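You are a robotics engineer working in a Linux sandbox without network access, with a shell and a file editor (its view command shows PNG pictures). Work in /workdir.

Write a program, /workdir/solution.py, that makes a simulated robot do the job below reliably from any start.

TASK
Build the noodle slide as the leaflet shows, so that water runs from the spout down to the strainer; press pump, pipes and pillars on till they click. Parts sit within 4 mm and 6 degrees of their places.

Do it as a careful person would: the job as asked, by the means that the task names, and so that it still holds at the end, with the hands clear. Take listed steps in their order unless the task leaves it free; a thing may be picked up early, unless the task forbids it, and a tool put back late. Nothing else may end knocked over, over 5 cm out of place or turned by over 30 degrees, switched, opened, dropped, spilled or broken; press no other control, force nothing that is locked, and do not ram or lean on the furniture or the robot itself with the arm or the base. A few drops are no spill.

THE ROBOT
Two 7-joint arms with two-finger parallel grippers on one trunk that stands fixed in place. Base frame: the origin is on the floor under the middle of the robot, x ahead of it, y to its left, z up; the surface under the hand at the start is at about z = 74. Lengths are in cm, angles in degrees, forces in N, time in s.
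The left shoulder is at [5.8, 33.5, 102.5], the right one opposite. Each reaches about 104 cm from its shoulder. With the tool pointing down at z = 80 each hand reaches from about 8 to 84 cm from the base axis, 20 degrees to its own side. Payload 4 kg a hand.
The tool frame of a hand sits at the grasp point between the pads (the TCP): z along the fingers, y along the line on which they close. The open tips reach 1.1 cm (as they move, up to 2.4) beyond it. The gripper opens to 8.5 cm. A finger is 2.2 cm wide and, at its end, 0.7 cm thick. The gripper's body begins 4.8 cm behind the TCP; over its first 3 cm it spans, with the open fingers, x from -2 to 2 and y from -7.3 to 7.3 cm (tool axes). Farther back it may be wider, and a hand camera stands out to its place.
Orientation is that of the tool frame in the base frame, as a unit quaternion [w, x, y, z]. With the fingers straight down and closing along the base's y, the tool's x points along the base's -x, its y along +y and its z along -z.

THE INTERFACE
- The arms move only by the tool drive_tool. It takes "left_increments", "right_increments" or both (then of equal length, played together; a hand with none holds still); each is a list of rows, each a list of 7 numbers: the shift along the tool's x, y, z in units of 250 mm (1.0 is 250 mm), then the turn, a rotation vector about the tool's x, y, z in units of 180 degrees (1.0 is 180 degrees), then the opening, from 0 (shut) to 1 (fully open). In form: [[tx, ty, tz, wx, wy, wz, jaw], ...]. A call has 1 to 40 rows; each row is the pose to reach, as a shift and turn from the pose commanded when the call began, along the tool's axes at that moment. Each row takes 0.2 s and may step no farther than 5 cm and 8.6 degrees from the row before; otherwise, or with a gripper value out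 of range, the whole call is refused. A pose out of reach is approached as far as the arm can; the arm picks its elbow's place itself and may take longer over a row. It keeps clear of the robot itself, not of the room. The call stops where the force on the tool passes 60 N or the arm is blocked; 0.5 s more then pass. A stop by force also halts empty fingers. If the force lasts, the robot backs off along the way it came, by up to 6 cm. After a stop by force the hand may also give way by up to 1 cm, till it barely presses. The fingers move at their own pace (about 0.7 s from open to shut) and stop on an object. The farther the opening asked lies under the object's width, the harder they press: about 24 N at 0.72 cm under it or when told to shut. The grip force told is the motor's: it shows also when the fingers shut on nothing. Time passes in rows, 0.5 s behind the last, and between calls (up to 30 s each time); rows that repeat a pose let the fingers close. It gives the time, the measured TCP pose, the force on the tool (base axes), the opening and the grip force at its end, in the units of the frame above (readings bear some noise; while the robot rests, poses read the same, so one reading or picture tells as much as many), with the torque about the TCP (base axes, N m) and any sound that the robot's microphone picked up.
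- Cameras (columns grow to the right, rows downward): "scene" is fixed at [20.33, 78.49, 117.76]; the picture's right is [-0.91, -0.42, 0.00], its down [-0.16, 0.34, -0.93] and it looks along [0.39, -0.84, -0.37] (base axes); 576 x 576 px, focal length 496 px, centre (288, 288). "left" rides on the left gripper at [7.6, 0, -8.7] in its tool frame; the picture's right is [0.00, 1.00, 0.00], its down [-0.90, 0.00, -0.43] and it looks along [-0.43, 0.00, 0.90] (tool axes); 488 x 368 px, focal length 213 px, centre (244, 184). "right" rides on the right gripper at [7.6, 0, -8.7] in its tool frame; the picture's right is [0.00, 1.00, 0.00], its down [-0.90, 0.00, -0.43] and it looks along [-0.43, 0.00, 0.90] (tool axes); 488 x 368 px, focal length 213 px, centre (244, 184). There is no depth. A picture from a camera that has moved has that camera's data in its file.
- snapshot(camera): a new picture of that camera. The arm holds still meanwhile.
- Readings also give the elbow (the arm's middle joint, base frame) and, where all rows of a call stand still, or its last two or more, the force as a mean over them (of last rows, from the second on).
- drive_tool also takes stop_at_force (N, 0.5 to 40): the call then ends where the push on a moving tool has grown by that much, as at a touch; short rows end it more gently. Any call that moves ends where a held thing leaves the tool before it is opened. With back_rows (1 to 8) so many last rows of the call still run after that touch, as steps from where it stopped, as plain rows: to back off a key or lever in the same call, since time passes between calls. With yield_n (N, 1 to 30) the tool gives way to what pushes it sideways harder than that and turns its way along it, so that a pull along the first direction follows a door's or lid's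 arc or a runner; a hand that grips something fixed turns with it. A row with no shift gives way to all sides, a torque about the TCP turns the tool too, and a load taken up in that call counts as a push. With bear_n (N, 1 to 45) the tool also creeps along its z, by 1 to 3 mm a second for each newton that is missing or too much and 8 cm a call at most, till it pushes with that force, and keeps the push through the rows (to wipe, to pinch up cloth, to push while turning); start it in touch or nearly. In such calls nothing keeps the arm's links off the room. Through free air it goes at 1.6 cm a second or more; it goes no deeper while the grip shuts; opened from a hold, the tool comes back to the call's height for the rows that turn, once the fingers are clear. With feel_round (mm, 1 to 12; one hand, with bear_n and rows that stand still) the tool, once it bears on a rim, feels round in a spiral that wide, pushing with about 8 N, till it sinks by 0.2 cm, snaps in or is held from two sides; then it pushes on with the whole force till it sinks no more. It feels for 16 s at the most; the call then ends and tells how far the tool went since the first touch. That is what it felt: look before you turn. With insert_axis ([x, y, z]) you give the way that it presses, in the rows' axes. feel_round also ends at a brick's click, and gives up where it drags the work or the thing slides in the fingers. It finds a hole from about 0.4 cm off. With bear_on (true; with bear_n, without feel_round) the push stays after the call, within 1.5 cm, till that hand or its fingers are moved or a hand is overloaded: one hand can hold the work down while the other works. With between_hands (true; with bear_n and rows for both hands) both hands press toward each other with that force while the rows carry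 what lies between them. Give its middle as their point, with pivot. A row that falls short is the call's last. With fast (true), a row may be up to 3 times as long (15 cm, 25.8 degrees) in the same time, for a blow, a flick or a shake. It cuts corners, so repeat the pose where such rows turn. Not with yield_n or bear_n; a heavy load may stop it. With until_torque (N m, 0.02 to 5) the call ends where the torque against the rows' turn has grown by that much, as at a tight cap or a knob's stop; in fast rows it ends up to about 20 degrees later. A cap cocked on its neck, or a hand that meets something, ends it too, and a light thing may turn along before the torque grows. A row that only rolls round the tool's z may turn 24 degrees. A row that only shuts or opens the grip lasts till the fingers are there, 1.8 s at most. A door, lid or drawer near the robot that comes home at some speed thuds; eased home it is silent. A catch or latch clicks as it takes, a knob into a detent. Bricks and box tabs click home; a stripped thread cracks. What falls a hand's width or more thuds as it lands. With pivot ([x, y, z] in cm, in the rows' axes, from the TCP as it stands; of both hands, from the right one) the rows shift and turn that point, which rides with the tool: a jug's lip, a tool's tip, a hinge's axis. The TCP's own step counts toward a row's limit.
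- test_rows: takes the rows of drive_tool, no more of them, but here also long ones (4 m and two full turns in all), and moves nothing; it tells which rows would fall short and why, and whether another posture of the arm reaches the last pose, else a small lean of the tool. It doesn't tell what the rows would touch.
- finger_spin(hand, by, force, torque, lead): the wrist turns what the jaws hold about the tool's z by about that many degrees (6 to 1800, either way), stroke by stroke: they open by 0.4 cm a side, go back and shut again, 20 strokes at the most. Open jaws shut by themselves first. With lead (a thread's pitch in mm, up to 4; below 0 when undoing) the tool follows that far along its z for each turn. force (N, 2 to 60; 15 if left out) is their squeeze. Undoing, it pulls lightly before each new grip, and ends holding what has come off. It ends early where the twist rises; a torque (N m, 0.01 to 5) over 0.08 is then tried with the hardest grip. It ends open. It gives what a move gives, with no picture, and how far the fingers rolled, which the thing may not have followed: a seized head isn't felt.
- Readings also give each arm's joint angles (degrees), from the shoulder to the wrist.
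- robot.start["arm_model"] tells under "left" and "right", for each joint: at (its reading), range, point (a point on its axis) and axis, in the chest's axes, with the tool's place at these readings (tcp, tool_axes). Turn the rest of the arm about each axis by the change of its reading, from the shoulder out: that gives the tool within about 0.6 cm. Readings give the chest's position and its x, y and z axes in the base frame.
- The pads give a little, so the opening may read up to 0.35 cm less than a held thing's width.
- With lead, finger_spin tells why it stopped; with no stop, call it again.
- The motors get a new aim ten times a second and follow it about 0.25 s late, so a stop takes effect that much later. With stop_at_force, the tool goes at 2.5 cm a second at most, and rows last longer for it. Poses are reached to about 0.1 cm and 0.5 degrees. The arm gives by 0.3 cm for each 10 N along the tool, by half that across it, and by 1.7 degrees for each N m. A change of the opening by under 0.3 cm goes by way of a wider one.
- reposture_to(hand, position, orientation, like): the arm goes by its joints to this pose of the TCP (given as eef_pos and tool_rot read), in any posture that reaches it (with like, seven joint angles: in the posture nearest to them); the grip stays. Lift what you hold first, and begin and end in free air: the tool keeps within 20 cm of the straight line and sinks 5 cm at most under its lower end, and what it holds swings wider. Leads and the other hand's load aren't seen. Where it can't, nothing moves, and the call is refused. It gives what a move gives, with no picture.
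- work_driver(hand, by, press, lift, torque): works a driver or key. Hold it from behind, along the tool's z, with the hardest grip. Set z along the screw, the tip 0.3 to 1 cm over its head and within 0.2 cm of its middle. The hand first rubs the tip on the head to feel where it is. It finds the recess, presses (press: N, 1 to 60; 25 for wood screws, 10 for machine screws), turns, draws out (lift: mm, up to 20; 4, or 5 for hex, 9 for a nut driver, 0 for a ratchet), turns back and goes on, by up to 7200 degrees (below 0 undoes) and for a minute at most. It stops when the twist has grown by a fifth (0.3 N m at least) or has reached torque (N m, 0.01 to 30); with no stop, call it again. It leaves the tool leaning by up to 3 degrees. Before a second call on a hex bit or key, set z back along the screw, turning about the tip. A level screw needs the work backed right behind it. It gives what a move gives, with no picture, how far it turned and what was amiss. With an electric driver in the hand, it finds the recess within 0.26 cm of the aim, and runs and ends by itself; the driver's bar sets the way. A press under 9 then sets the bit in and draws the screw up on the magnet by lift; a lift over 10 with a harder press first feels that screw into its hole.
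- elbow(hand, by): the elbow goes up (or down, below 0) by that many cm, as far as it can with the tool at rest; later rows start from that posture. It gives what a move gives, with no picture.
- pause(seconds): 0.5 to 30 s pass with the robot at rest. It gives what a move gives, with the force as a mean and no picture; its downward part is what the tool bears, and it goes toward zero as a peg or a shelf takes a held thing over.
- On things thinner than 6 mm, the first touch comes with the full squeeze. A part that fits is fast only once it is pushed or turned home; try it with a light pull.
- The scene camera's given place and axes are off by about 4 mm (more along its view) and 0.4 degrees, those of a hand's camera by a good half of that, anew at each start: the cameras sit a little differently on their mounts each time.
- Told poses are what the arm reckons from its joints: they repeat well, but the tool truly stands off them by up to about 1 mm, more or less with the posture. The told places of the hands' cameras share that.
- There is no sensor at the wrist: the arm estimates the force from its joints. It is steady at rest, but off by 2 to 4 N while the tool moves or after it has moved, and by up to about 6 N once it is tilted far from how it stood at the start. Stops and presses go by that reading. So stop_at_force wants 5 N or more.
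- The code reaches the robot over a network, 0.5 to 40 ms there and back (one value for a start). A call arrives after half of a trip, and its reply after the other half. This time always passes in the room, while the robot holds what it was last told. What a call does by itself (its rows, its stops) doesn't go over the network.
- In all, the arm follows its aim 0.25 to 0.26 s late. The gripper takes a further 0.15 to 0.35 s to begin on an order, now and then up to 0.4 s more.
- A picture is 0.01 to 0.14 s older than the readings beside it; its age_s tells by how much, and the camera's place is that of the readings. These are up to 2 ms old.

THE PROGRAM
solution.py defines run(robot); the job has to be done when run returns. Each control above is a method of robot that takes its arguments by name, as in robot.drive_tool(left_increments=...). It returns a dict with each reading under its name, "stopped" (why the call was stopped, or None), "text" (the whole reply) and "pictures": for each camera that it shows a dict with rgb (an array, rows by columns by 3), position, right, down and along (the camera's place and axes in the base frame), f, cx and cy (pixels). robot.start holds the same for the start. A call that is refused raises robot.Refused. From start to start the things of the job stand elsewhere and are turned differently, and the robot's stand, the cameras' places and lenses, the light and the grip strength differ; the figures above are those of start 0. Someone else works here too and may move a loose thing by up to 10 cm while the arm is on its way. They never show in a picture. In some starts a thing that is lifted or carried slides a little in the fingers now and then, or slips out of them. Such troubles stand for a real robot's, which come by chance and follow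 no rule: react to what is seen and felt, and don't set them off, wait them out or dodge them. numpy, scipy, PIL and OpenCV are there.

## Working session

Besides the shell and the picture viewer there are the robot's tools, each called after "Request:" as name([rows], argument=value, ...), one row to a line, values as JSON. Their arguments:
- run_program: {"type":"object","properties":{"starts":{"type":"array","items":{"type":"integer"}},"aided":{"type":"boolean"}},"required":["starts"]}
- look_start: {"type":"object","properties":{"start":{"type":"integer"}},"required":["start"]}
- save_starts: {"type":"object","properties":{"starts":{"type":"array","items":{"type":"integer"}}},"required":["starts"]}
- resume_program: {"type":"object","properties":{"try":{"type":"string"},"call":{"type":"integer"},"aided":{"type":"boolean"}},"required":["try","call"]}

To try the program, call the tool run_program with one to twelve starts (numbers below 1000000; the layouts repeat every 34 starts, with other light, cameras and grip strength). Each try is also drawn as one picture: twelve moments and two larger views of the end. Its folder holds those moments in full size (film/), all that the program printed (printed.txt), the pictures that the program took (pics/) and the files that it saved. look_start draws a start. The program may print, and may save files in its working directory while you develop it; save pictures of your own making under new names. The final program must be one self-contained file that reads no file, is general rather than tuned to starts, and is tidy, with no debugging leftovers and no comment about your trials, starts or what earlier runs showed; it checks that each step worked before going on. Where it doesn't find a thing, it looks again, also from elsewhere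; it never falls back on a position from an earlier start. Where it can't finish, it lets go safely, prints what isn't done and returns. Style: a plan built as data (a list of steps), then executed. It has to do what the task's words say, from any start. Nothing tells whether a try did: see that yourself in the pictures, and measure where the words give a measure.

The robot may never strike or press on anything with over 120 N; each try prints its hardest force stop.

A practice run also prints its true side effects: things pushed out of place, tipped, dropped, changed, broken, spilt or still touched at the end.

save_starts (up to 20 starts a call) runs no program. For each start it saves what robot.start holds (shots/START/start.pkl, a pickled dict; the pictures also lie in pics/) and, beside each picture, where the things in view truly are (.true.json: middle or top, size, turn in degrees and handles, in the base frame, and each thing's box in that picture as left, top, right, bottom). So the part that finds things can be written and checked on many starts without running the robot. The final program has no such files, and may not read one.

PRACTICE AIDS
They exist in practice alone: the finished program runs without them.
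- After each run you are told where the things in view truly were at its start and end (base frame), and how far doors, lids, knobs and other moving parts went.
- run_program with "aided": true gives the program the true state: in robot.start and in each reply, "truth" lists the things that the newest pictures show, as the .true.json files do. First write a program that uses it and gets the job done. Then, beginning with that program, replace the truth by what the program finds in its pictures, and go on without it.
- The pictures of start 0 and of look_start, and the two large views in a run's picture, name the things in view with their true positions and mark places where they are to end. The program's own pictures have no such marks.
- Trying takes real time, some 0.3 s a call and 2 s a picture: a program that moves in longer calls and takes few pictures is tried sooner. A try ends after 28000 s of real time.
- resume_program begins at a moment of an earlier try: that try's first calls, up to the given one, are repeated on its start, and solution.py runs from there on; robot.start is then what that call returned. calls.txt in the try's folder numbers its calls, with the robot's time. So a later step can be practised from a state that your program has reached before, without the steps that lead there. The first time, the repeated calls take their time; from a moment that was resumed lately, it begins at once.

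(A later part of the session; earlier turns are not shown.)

View /workdir/v/a.png

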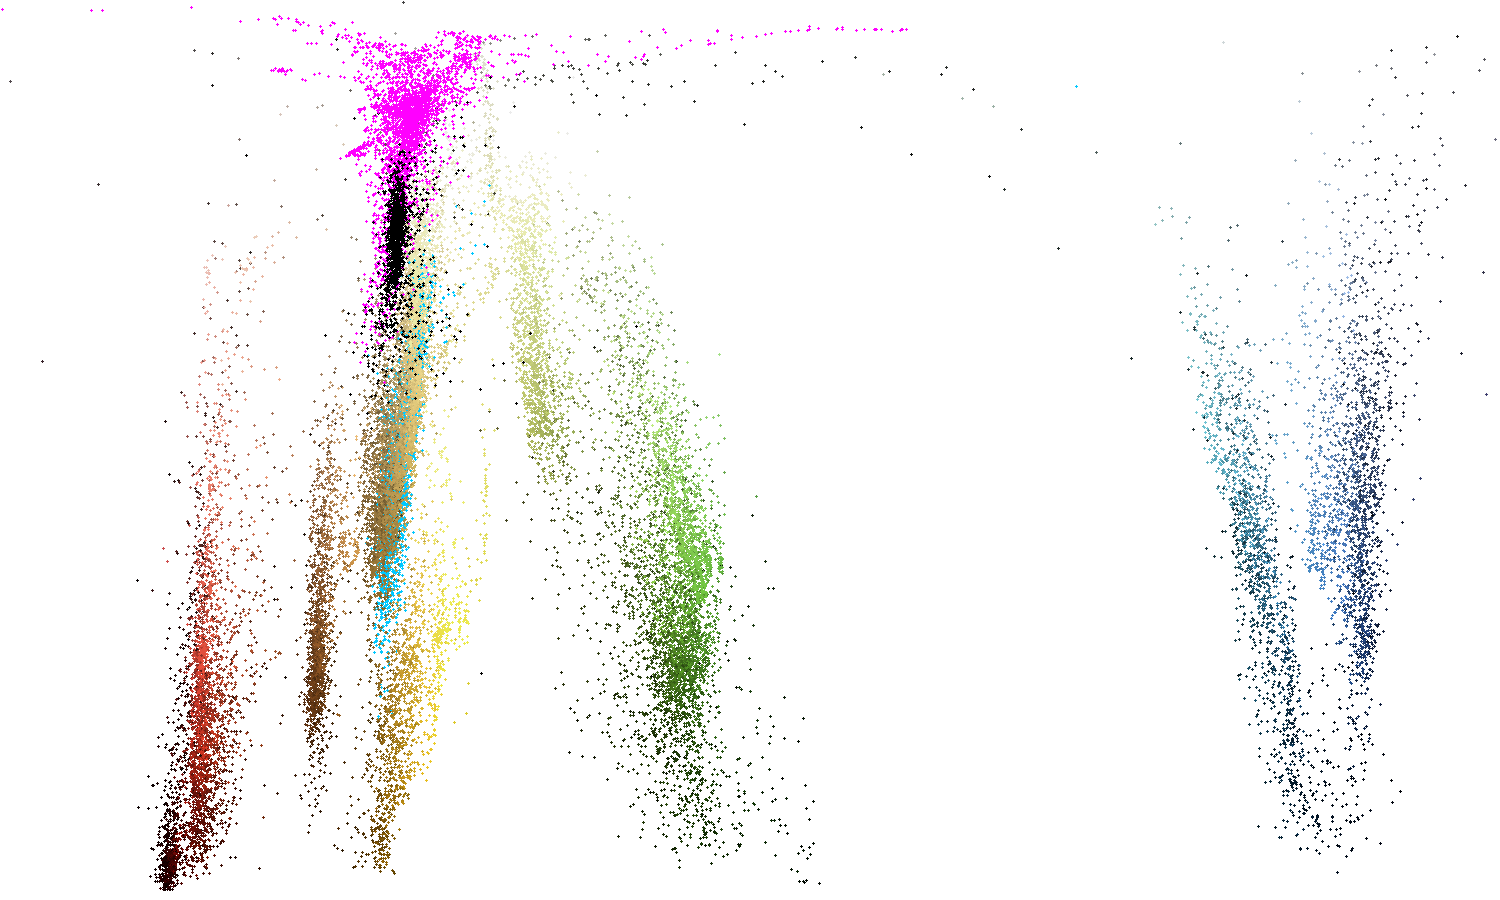

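```bash
cd /workdir; ls; ls dev runs; wc -l dev/*.py *.py
```

```text
dev
dv.py
lab_start.pkl
mont.py
mount0.pkl
pics
runs
shots
solution.py
start0
t1.py
t2.py
t3.py
t4.py
t5.py
util.py
v
dev:
base.py
e1.py
e2.py
e3.py
p1_shapes.py
p2_kit.py
p3_sight.py

runs:
002_start1
003_start0
004_start0
005_start0
006_start0
   69 dev/base.py
   19 dev/e1.py
   54 dev/e2.py
   34 dev/e3.py
  130 dev/p1_shapes.py
   78 dev/p2_kit.py
  162 dev/p3_sight.py
   48 dv.py
   13 mont.py
  103 solution.py
   45 t1.py
   27 t2.py
   54 t3.py
   27 t4.py
   28 t5.py
   34 util.py
  925 total
```

```bash
cd /workdir; cat dev/p1_shapes.py; cat dev/p2_kit.py
```

```text
"""Builds the noodle slide in the order of its leaflet.

Every part is known as a small mesh. The hand cameras find the parts by fitting these meshes to
their pictures, a planner chooses hand, grip and path by reach and clearance, and each step of
PLAN is checked by feel and by sight before the next one begins. Lengths in cm, angles in degrees.
"""
import itertools

import cv2
import numpy as np
from scipy.spatial.transform import Rotation

# ---------------------------------------------------------------- poses (4 x 4 matrices)

UP = np.array([0.0, 0.0, 1.0])


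def shift(x=0.0, y=0.0, z=0.0):
    pose = np.eye(4)
    pose[:3, 3] = x, y, z
    return pose


def turn(x=0.0, y=0.0, z=0.0):
    """The turn by a rotation vector."""
    pose = np.eye(4)
    pose[:3, :3] = cv2.Rodrigues(np.radians([x, y, z], dtype=float))[0]
    return pose


def twist(v):
    return shift(*v[:3]) @ turn(*v[3:6])


def inverse(pose):
    back = np.eye(4)
    back[:3, :3] = pose[:3, :3].T
    back[:3, 3] = -pose[:3, 3] @ pose[:3, :3]
    return back


def apply(pose, points):
    return np.asarray(points, float) @ pose[:3, :3].T + pose[:3, 3]


def rotation_vector(pose):
    return Rotation.from_matrix(pose[:3, :3]).as_rotvec(degrees=True)


def turned_about(pose, point, vector):
    return shift(*point) @ turn(*vector) @ shift(*-np.asarray(point)) @ pose


def heading(pose):
    return np.degrees(np.arctan2(pose[1, 0] - pose[0, 1], pose[0, 0] + pose[1, 1]))


def lean(pose):
    return np.degrees(np.arccos(np.clip(pose[2, 2], -1, 1)))


def distance(a, b):
    return np.linalg.norm(a[:3, 3] - b[:3, 3])


def wrapped(angle, period=360.0):
    return (angle + period / 2) % period - period / 2


def unit(v):
    return v / (np.linalg.norm(v, axis=-1, keepdims=True) + 1e-12)


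# ---------------------------------------------------------------- meshes

(WOOD, DARK, WHITE, RED, YELLOW, BLUE, CYAN, GREEN, LIME, BROWN, TAN) = range(11)


def lathe(profile, colour, sides=24, arc=360.0, start=0.0):
    """Triangles swept by a profile of (radius, height) that runs outward, up and inward."""
    angles = np.radians(start + np.linspace(0, arc, sides + 1))
    rings = np.array([[(r * np.cos(a), r * np.sin(a), z) for a in angles] for r, z in profile])
    a, b, c, d = rings[:-1, :-1], rings[:-1, 1:], rings[1:, 1:], rings[1:, :-1]
    triangles = np.stack([np.stack([a, b, c], 2), np.stack([a, c, d], 2)], 2).reshape(-1, 3, 3)
    return triangles, np.repeat(np.broadcast_to(colour, len(profile) - 1), 2 * sides)


def square(profile, colour):
    """The same with a square section; the profile gives half widths."""
    return lathe([(r * np.sqrt(2), z) for r, z in profile], colour, 4, start=45)


def block(low, high, colour):
    triangles, colours = square([(0, 0), (0.5, 0), (0.5, 1), (0, 1)], colour)
    return (triangles + (0.5, 0.5, 0)) * np.subtract(high, low) + low, colours


def moved(pose, piece):
    return apply(pose, piece[0]), piece[1]


class Mesh:
    """Coloured triangles, the edges between them and a cloud of points on them."""

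    def __init__(self, *pieces):
        corners = np.concatenate([p[0] for p in pieces])
        normals = np.cross(corners[:, 1] - corners[:, 0], corners[:, 2] - corners[:, 0])
        areas = np.linalg.norm(normals, axis=1) / 2
        real = areas > 1e-6
        self.corners, self.normals = corners[real], unit(normals[real])
        self.colours = np.concatenate([p[1] for p in pieces])[real]
        self.low, self.high = corners.min((0, 1)), corners.max((0, 1))
        self.middle = (self.low + self.high) / 2
        self.radius = np.linalg.norm(corners - self.middle, axis=2).max()

        self.vertices, index = np.unique(self.corners.reshape(-1, 3).round(4) + 0.0, axis=0, return_inverse=True)
        sharing = {}
        for face, triple in enumerate(index.reshape(-1, 3)):
            for pair in itertools.combinations(sorted(triple), 2):
                sharing.setdefault(pair, []).append(face)
        self.ends = self.vertices[np.array(list(sharing))]
        self.sides = np.array([(faces[0], faces[-1]) for faces in sharing.values()])
        first, second = self.sides.T
        self.creases = ((np.sum(self.normals[first] * self.normals[second], 1) < 0.77)
                        | (self.colours[first] != self.colours[second]) | (first == second))

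        random = np.random.default_rng(0)
        self.cloud_faces = random.choice(real.sum(), int(min(5 * areas.sum(), 4000)) + 20, p=areas[real] / areas[real].sum())
        mix = random.dirichlet((1, 1, 1), len(self.cloud_faces))
        self.cloud = np.einsum("nk,nkd->nd", mix, self.corners[self.cloud_faces])


# ---------------------------------------------------------------- the kit

TABLE = 74.0
FLOOR = 0.48
PEG = 1.1
POSTS = {"red": (-8.5, 1.6), "yellow": (-1.6, -8.5), "blue": (8.5, -1.6), "white": (1.6, 8.5)}
PUMP_PEG = (-4.5, 4.5)
STRAINER_RING = (-9.1, 9.5)
POT_RINGS = ((-2.1, -2.55), (3.5, -0.37))


def pillar_mesh(height, colour):
    shoulder = height - 1.3
    return Mesh(square([(0, 0), (1.58, 0), (1.58, 1.8), (0.98, 1.8), (0.98, shoulder), (0.68, shoulder),
                        (0.68, height - 0.05), (0, height - 0.05)], [colour] * 3 + [TAN] * 2 + [colour] * 2))


def pipe_mesh(height, colour):
    shoulder = height - 1.3
    return Mesh(lathe([(0, 0), (1.35, 0), (1.35, 1.5), (0.9, 2.0), (0.9, shoulder), (0.62, shoulder), (0.62, height),
                       (0.42, height), (0.42, shoulder), (0, shoulder)], [colour] * 7 + [DARK] * 2, 20))


def pump_mesh():
    return Mesh(lathe([(0, 0), (1.82, 0), (1.82, 3.25), (1.6, 3.48), (0.63, 3.48), (0.63, 4.78), (0.42, 4.78),
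                       (0.42, 3.5), (0, 3.5)], [WHITE] * 6 + [DARK] * 2))


def cup_mesh(foot, rim, colour):
    return Mesh(lathe([(0, 0), (foot, 0), (foot, 0.75), (rim, 4), (rim - 0.2, 4), (foot - 0.2, 0.4), (0, 0.4)], colour, 28))


def chute_mesh():
    """Water runs along +x; the socket stands at the origin."""
    back, wall, mouth, outer, inner = -9.25, -8.95, 9.0, 2.2, 1.95
    trough = [lathe([(0, back), (outer, back), (outer, mouth), (inner, mouth), (inner, wall), (0, wall)],
                    [GREEN, GREEN, LIME, LIME, GREEN], 12, 180, -90),
              block((0, -outer, back), (0.01, outer, wall), GREEN)]
    trough += [block((0, side, wall), (0.01, side + outer - inner, mouth), GREEN) for side in (-outer, inner)]
    return Mesh(*[moved(shift(z=4.1) @ turn(y=94.1), piece) for piece in trough],
                block((-1.95, -1.4, 0), (1.95, 1.4, 1.5), GREEN))


def spout_mesh():
    """The nozzle points along +x; the cap stands at the origin."""
    def tube(a, b):
        way = np.subtract(b, a)
        pose = shift(*a) @ turn(y=np.degrees(np.arctan2(way[0], way[2])))
        return moved(pose, lathe([(0.47, 0), (0.47, np.linalg.norm(way))], TAN, 12))

    bends = [(1.6, 0, 2.4), (5.0, 0, 2.4), (5.56, 0, 2.16), (5.8, 0, 1.6), (5.8, 0, 0.7)]
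    return Mesh(lathe([(0, 0), (1.61, 0), (1.61, 2.8), (1.3, 3.18), (0, 3.18)], GREEN),
                *[tube(a, b) for a, b in zip(bends, bends[1:])])


def mark_pieces():
    """The basin's coloured plates and pegs."""
    plates = [moved(shift(*POSTS[name], FLOOR), square([(1.93, 0), (0.68, 0), (0.68, PEG), (0, PEG)], colour))
              for name, colour in (("red", RED), ("yellow", YELLOW), ("blue", BLUE), ("white", WHITE))]
    return plates + [moved(shift(*PUMP_PEG, FLOOR), lathe([(0.61, 0), (0.61, PEG), (0, PEG)], WHITE, 16))]


def wall_pieces():
    x, y = 14.0, 14.8
    return [block((*low, 0), (*high, 3.55), DARK) for low, high in
            (((-x, -y), (0.4 - x, y)), ((x - 0.4, -y), (x, y)), ((-x, -y), (x, 0.4 - y)), ((-x, y - 0.4), (x, y)))]

MARKS = Mesh(*mark_pieces())
BASIN = Mesh(*mark_pieces(), *wall_pieces(), block((-14.0, -14.8, 0), (14.0, 14.8, FLOOR - 0.02), DARK))
MESH=dict(
 pump=pump_mesh(),
 sleeve=Mesh(lathe([(1.9,0),(2.14,0),(2.14,2.8),(1.9,2.8),(1.9,0)],CYAN)),
 pot=cup_mesh(2.2,2.48,RED),strainer=cup_mesh(2.83,3.87,TAN),
 green=pipe_mesh(11.8,GREEN), brown=pipe_mesh(8.6,BROWN),
 red=pillar_mesh(16.8,RED),yellow=pillar_mesh(12.8,YELLOW),blue=pillar_mesh(8.8,BLUE),white=pillar_mesh(4.8,WHITE),
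 chute=chute_mesh(),spout=spout_mesh())
```

```bash
cd /workdir; cat dev/p3_sight.py; cat dev/base.py; cat dv.py; cat mont.py
```

```text
# ---------------------------------------------------------------- pictures and fitting

def finger_tip(opening):
    """How far the finger tips reach beyond the TCP."""
    return np.sqrt(5.715 ** 2 - (opening / 2 - 0.6) ** 2) - 3.3


def hand_boxes(opening):
    """The hand as boxes (low corner, high corner) in the tool frame; the pads come first."""
    half, tip = opening / 2, finger_tip(opening)
    finger = [((-1.1, half, tip - 3.8), (1.1, half + 0.75, tip)),
              ((-1.15, half + 0.7, tip - 3.8), (1.15, half + 1.45, tip - 0.5)),
              ((-1.6, half + 0.3, tip - 5.6), (1.6, half + 2.0, tip - 3.8)),
              ((-1.0, half + 1.0, tip - 6.0), (1.0, half + 3.6, tip - 4.2)),
              ((-2.0, min(half, 2.0) + 0.1, -9.5), (2.0, half + 1.0, tip - 5.6)),
              ((-1.0, 2.0, -9.5), (1.0, 7.3, tip - 6.0))]
    boxes = [box for low, high in finger for box in ((low, high), ((low[0], -high[1], low[2]), (high[0], -low[1], high[2])))]
    return np.array(boxes + [((-2.0, -4.3, -9.5), (2.0, 4.3, -4.8)),
                             ((-5.6, -2.0, -11.8), (-3.0, 2.0, -8.0)),
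                             ((-3.9, -3.9, -36.0), (3.9, 3.9, -9.4)),
                             ((3.5, -1.6, -12.5), (10.0, 1.6, -8.2)),
                             ((3.5, -4.6, -19.0), (8.0, 4.6, -12.8))])


class Picture:
    """A hand camera's picture with the pose and the opening that the hand had."""

    def __init__(self, shot, tool, opening, mount):
        self.rgb = np.asarray(shot["rgb"], np.float32)
        self.height, self.width = self.rgb.shape[:2]
        self.focal, self.centre = shot["f"], np.array([shot["cx"], shot["cy"]]) - 0.5
        self.told = np.eye(4)
        self.told[:3] = np.transpose([shot[key] for key in ("right", "down", "along", "position")])
        self.told[:3, :3] = Rotation.from_matrix(self.told[:3, :3]).as_matrix()
        self.tool, self.opening, self.mount = tool, opening, mount
        red, green, blue = cv2.split(cv2.GaussianBlur(self.rgb, (0, 0), 0.6))
        self.tones = cv2.merge([(red + green + blue) / 3, 1.3 * (red - green), (red + green) / 2 - blue])
        self.free = self.unblocked()

    @property
    def pose(self):
        return self.told @ twist(self.mount)

    def pixels(self, points):
        """Where points given in the camera's frame show."""
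        return points[..., :2] / np.maximum(points[..., 2:], 0.5) * self.focal + self.centre

    def unblocked(self):
        free = np.ones((self.height, self.width), np.uint8)
        view = inverse(self.pose) @ self.tool
        for low, high in hand_boxes(self.opening)[:-4]:
            corners = self.pixels(apply(view, list(itertools.product(*zip(low, high)))))
            cv2.fillConvexPoly(free, cv2.convexHull(corners.round().astype(np.int32)), 0)
        return cv2.erode(free, np.ones((5, 5), np.uint8), borderValue=0)

    def sample(self, image, pixels, how=cv2.INTER_LINEAR):
        flat = pixels.reshape(-1, 2).astype(np.float32)
        padded = np.resize(flat, (-(-len(flat) // 1024) * 1024, 2)).reshape(-1, 1024, 2)
        values = cv2.remap(image, padded, None, how).reshape(-1, *image.shape[2:])
        return values[:len(flat)].reshape(pixels.shape[:-1] + image.shape[2:])

    def shows(self, pixels):
        return self.sample(self.free, pixels, cv2.INTER_NEAREST) > 0


def first_hits(rays, corners):
    """For rays from the origin: the multiple of each that first meets a triangle, and which."""
    a, b, c = corners.transpose(1, 0, 2)
    edges = np.stack([np.cross(b, c), np.cross(c, a), np.cross(a, b)]).astype(np.float32)
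    shares = rays.astype(np.float32) @ edges.transpose(0, 2, 1)
    within = (shares.min(0) >= 0) | (shares.max(0) <= 0)
    with np.errstate(divide="ignore", invalid="ignore"):
        depths = np.sum(a * edges[0], 1).astype(np.float32) / shares.sum(0)
    depths = np.where(within & (depths > 0), depths, np.inf)
    return depths.min(1), depths.argmin(1)


def unhidden(points, solids):
    """Which points no solid hides; points and the solids' poses are in the camera's frame."""
    seen = np.ones(len(points), bool)
    ranges = np.linalg.norm(points, axis=1)
    for mesh, view in solids:
        middle = apply(view, mesh.middle)
        near = seen & (np.linalg.norm(np.cross(points, middle), axis=1) < mesh.radius * ranges)
        if near.any():
            depths = first_hits(points[near], apply(view, mesh.corners))[0]
            seen[near] = depths > 1 - 0.15 / ranges[near]
    return seen


def outline(picture, mesh, view, spacing=3.0):
    """Points on the mesh's visible edges, and the edges' normals in the picture."""
    eye = inverse(view)[:3, 3]
    facing = np.sum((eye - mesh.corners[:, 0]) * mesh.normals, 1)[mesh.sides] > 0
    ends = mesh.ends[(facing[:, 0] != facing[:, 1]) | (mesh.creases & facing.any(1))]
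    ends = ends[(apply(view, ends)[..., 2] > 2).all(1)]
    pixels = picture.pixels(apply(view, ends))
    spans = pixels[:, 1] - pixels[:, 0]
    marks = np.concatenate([[0], np.cumsum(np.minimum(np.linalg.norm(spans, axis=1), 600))])
    along = np.arange(spacing / 2, marks[-1], spacing)
    edge = np.searchsorted(marks, along) - 1
    share = ((along - marks[edge]) / np.diff(marks)[edge])[:, None]
    points = ends[edge, 0] * (1 - share) + ends[edge, 1] * share
    seen = unhidden(apply(view, points), [(mesh, view)])
    return points[seen], unit(spans[edge][seen][:, ::-1] * (1, -1))


def edge_matches(picture, mesh, view, reach, others=()):
    """For points on the mesh's edges: the nearest edge in the picture, and its strength (0 to 1)."""
    points, normals = outline(picture, mesh, view)
    seen = apply(view, points)
    pixels = picture.pixels(seen)
    if len(points):
        keep = picture.shows(pixels) & unhidden(seen, others)
        points, normals, pixels = points[keep], normals[keep], pixels[keep]
    if not len(points):
        return points, normals, np.zeros(0), np.zeros(0)
    steps = np.arange(-reach - 1.25, reach + 1.3, 0.5)
    lines = pixels[:, None] + steps[:, None] * normals[:, None]
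    beside = normals[:, None, ::-1] * (1, -1)
    tones = sum(picture.sample(picture.tones, lines + k * beside) for k in (-1, 0, 1)) / 3
    slopes = np.linalg.norm(tones[:, 3:] - tones[:, :-3], axis=2)
    before, here, after = slopes[:, :-2], slopes[:, 1:-1], slopes[:, 2:]
    places = steps[1:-4] + 0.75
    peaks = (here >= before) & (here > after) & picture.shows(lines[:, 2:-3])
    merit = peaks * here / (here + 40) * np.exp(-0.7 * (places / reach) ** 2)
    pick = np.arange(len(points)), merit.argmax(1)
    offsets = places[pick[1]] + 0.25 * (before[pick] - after[pick]) / np.minimum(before[pick] - 2 * here[pick] + after[pick], -1e-3)
    strength = peaks[pick] * here[pick] ** 2 / (here[pick] ** 2 + 18 ** 2)
    return points, normals, np.sum(pixels * normals, 1) + np.clip(offsets, -reach - 1, reach + 1), strength


def fit(mesh, pictures, views_of, spread, reaches=(4, 2.5, 1.5), others=(), start=None):
    """Finds the numbers x for which the mesh, seen from views_of(x), lies on the pictures' edges.

    spread tells how far from zero each number is expected. Returns x and the share of the
    mesh's edges that the pictures confirm.
    """
    spread = np.asarray(spread, float)
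    x = np.zeros(len(spread)) if start is None else np.array(start, float)
    support = 0.0
    for reach in reaches:
        matches = [edge_matches(picture, mesh, view, reach, [(m, inverse(picture.pose) @ pose) for m, pose in others])
                   for picture, view in zip(pictures, views_of(x))]
        strength = np.concatenate([match[3] for match in matches])
        if len(strength) < 12:
            return x, 0.0

        def misses(x):
            return np.concatenate([np.sum(picture.pixels(apply(view, points)) * normals, 1) - found for picture, view,
                                   (points, normals, found, _) in zip(pictures, views_of(x), matches)])

        miss = misses(x)
        slopes = np.transpose([(misses(x + step) - miss) * 100 for step in np.diag(spread / 100)])
        for scale in (0.6 * reach, 0.4 * reach, 0.3 * reach, 0.3 * reach):
            weighted = slopes.T * strength / (1 + (miss / scale) ** 2) / (4 * scale ** 2)
            step = np.linalg.solve(weighted @ slopes + np.eye(len(x)), -weighted @ miss - x / spread)
            x, miss = x + step * spread, miss + slopes @ step
        support = np.mean(strength * np.exp(-(miss / 1.2) ** 2))
    return x, support
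import numpy as np, cv2, json, pickle
from scipy.spatial.transform import Rotation as Rot

def rot(axis, deg): return Rot.from_euler(axis, deg, degrees=True).as_matrix()
def rz(a): return rot('z', a)
def ry(a): return rot('y', a)
def rx(a): return rot('x', a)
def quat2R(q): return Rot.from_quat([q[1], q[2], q[3], q[0]]).as_matrix()
DOWN = np.diag([-1., 1., -1.])
CAM = np.array([7.6, 0, -8.7])
def down(yaw=0, pitch=0): return rz(yaw) @ ry(-pitch) @ DOWN
SH = {'left': np.array([5.8, 33.5, 102.5]), 'right': np.array([5.8, -33.5, 102.5])}
def posture(h, p, R):
    d = p - 30.95 * R[:, 2] - SH[h]; L = np.linalg.norm(d); d = d / L
    a = (42.08**2 - 31.43**2 + L * L) / (2 * L); hh = np.sqrt(max(42.08**2 - a * a, 0))
    up = np.array([0, 0, 1.]) - d[2] * d; up /= np.linalg.norm(up)
    f = (L - a) * d - hh * up; f = R.T @ f / np.linalg.norm(f)
    return L, np.degrees(np.arccos(f[2])), -np.degrees(np.arctan2(f[1], f[0]))

class Bot:
    def __init__(s, robot):
        s.r = robot; s.last = dict(robot.start)
        s.jaw = {h: min(1., s.last[h + '_grip_width'] / 8.5) for h in ('left', 'right')}
    def take(s, rep):
        s.last.update(rep); return rep
    def pose(s, h):
        return np.array(s.last[h + '_eef_pos'], float), quat2R(s.last[h + '_tool_rot'])
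    def rows(s, h, q, S, step, turn):
        p, R = s.pose(h); q = np.array(q, float)
        j7 = s.last[h + '_joint angles'][6] * (1 if h == 'left' else -1)
        M = S @ R.T; d0 = np.degrees(np.arctan2(M[1, 0] - M[0, 1], M[0, 0] + M[1, 1])); best = None
        for d in (d0, d0 - 360 * np.sign(d0)):
            w = Rot.from_matrix(R.T @ rz(-d) @ S).as_rotvec()
            n = max(1, int(np.ceil(max(np.linalg.norm(q - p) / step, np.hypot(d, np.degrees(np.linalg.norm(w))) / turn))))
            out = [(p + (q - p) * k / n, rz(d * k / n) @ R @ Rot.from_rotvec(w * k / n).as_matrix()) for k in range(1, n + 1)]
            roll = np.unwrap([j7] + [posture(h, *o)[2] for o in out], period=360)
            c = max(abs(roll[-1]), 150) + abs(d) * .01
            if best is None or c < best[0]: best = c, out
        return best[1]
    def go(s, h, p, R=None, jaw=None, step=4.5, turn=7.5, hold=0, **kw):
        if R is None: R = s.pose(h)[1]
        if jaw is not None: s.jaw[h] = jaw
        poses = s.rows(h, p, R, step, turn); poses += [poses[-1]] * hold
        while poses:
            p0, R0 = s.pose(h)
            rows = [[*(R0.T @ (q - p0) / 25), *(Rot.from_matrix(R0.T @ S).as_rotvec() / np.pi), s.jaw[h]] for q, S in poses[:22]]
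            poses = poses[22:]
            rep = s.take(s.r.drive_tool(**{h + '_increments': [[float(x) for x in r] for r in rows]}, **kw))
            if rep['stopped']:
                if not kw: print('stopped:', rep['stopped'])
                return rep
        p1, R1 = s.pose(h)
        if not kw and np.linalg.norm(p1 - p) > 1: print('SHORT', h, p, p1, s.last[h + '_joint angles'])
        return rep
    def rel(s, h, rows, **kw):
        s.jaw[h] = rows[-1][6]
        return s.take(s.r.drive_tool(**{h + '_increments': [[float(x) for x in r] for r in rows]}, **kw))
    def snap(s, cam):
        rep = s.take(s.r.snapshot(camera=cam)); return rep['pictures'][cam]
LOG=[]
def shot(b,cam,tag):
    c=b.snap(cam)
    for k in ['position','right','down','along']: c[k]=np.array(c[k])
    LOG.append(dict(tag=tag,cam=cam,pic=c,read={k:v for k,v in b.last.items() if k not in('pictures','text')}))
def camlook(along, rightv):
    along=np.array(along,float);along/=np.linalg.norm(along); r=np.array(rightv,float); d=np.cross(along,r)
    C=np.stack([r,d,along],1)
    Ct=np.array([[0,1,0],[-0.903,0,-0.43],[-0.43,0,0.903]]).T
    return Rot.from_matrix(C@Ct.T).as_matrix()
import pickle,json,glob,sys,time
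from mont import *
def lib(*names):
    return ''.join(open(f'/workdir/dev/{n}.py').read() for n in names)
exec(compile(lib('p1_shapes','p2_kit','p3_sight'),'lib','exec'))
def tool_of(read,h):
    q=read[h+'_tool_rot'];T=np.eye(4);T[:3,:3]=Rotation.from_quat([q[1],q[2],q[3],q[0]]).as_matrix();T[:3,3]=read[h+'_eef_pos'];return T
def mkpic(l,mount):
    return Picture(l['pic'],tool_of(l['read'],l['cam']),l['read'][l['cam']+'_grip_width'],mount[l['cam']])
def overlay(pic,solids,scale=3,crop=None,pad=14,free=True):
    im=cv2.resize(np.clip(pic.rgb,0,255).astype(np.uint8),None,fx=scale,fy=scale,interpolation=cv2.INTER_CUBIC)
    vs=[(m,inverse(pic.pose)@T) for m,T in solids];allp=[]
    for m,v in vs:
        pts,n=outline(pic,m,v,2.0)
        if not len(pts): continue
        P=apply(v,pts);px=pic.pixels(P)
        ok=unhidden(P,vs)&(pic.shows(px)|(not free));allp.append(px[ok])
        for u in px[ok]: cv2.circle(im,tuple(int(k) for k in (u+.5)*scale*16-8),10,(255,0,255),-1,cv2.LINE_AA,4)
    if free:
        cs,_=cv2.findContours(cv2.resize(pic.free,None,fx=scale,fy=scale,interpolation=cv2.INTER_NEAREST),cv2.RETR_LIST,cv2.CHAIN_APPROX_NONE);cv2.drawContours(im,cs,-1,(0,255,255),1)
    if crop is True and allp and len(allp[0]):
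        a=allp[0];lo=np.maximum(a.min(0)-pad,0)*scale;hi=(a.max(0)+pad)*scale
        im=im[int(lo[1]):int(hi[1]),int(lo[0]):int(hi[0])]
    elif crop and crop is not True: im=im[crop[1]*scale:crop[3]*scale,crop[0]*scale:crop[2]*scale]
    return im.copy()
NAMES={'green chute':'chute','blue filter sleeve':'sleeve','water spout':'spout','noodle strainer':'strainer','red relish pot':'pot','red pillar':'red','yellow pillar':'yellow','blue pillar':'blue','white pillar':'white','little white pump':'pump','long green pipe':'green','short brown pipe':'brown'}
def truepose(t):
    k=NAMES[t['name']];m=MESH[k]
    return k,shift(t['centre'][0],t['centre'][1],t['foot_top_z'][0])@turn(z=t['yaw'])@shift(-m.middle[0],0,0)
def start_truth(i):
    T={}
    for c in ['scene','right','left']:
        for t in json.load(open(f'/workdir/shots/{i}/pics/000_{c}.true.json'))['things']: T[(t['name'],tuple(t['centre']))]=t
    return [truepose(t) for t in T.values() if t['name'] in NAMES]
def render_labels(pic,solids,step=1):
    lab=np.full((pic.height,pic.width),-1);dep=np.full(lab.shape,np.inf);who=np.full(lab.shape,-1)
    for k,(m,T) in enumerate(solids):
        v=inverse(pic.pose)@T;P=apply(v,m.vertices)
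        if (P[:,2]<1).any(): continue
        px=pic.pixels(P);lo=np.maximum(np.floor(px.min(0)),0).astype(int);hi=np.minimum(np.ceil(px.max(0))+1,(pic.width,pic.height)).astype(int)
        if (hi<=lo).any(): continue
        X,Y=np.meshgrid(np.arange(lo[0],hi[0]),np.arange(lo[1],hi[1]));X=X.ravel();Y=Y.ravel();C=apply(v,m.corners)
        front=np.sum(C[:,0]*(m.normals@v[:3,:3].T),1)<0;C=C[front];col=m.colours[front]
        for a in range(0,len(X),8000):
            x,y=X[a:a+8000],Y[a:a+8000]
            d,f=first_hits(np.stack([(x-pic.centre[0])/pic.focal,(y-pic.centre[1])/pic.focal,x*0+1.],1),C)
            ok=d<dep[y,x];dep[y[ok],x[ok]]=d[ok];lab[y[ok],x[ok]]=col[f[ok]];who[y[ok],x[ok]]=k
    return lab,who
import sys
from PIL import Image, ImageDraw
def mont(files,out,cols,scale=1,crop=None,labels=None):
    ims=[Image.open(f).convert('RGB') if isinstance(f,str) else Image.fromarray(f) for f in files]
    if crop: ims=[i.crop(crop) for i in ims]
    ims=[i.resize((int(i.width*scale),int(i.height*scale)),Image.LANCZOS) for i in ims]
    w=max(i.width for i in ims);h=max(i.height for i in ims)
    rows=(len(ims)+cols-1)//cols
    M=Image.new('RGB',(w*cols,h*rows))
    for k,i in enumerate(ims):
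        if labels: ImageDraw.Draw(i).text((3,3),str(labels[k]),fill=(255,0,255))
        M.paste(i,((k%cols)*w,(k//cols)*h))
    M.save(out)
```

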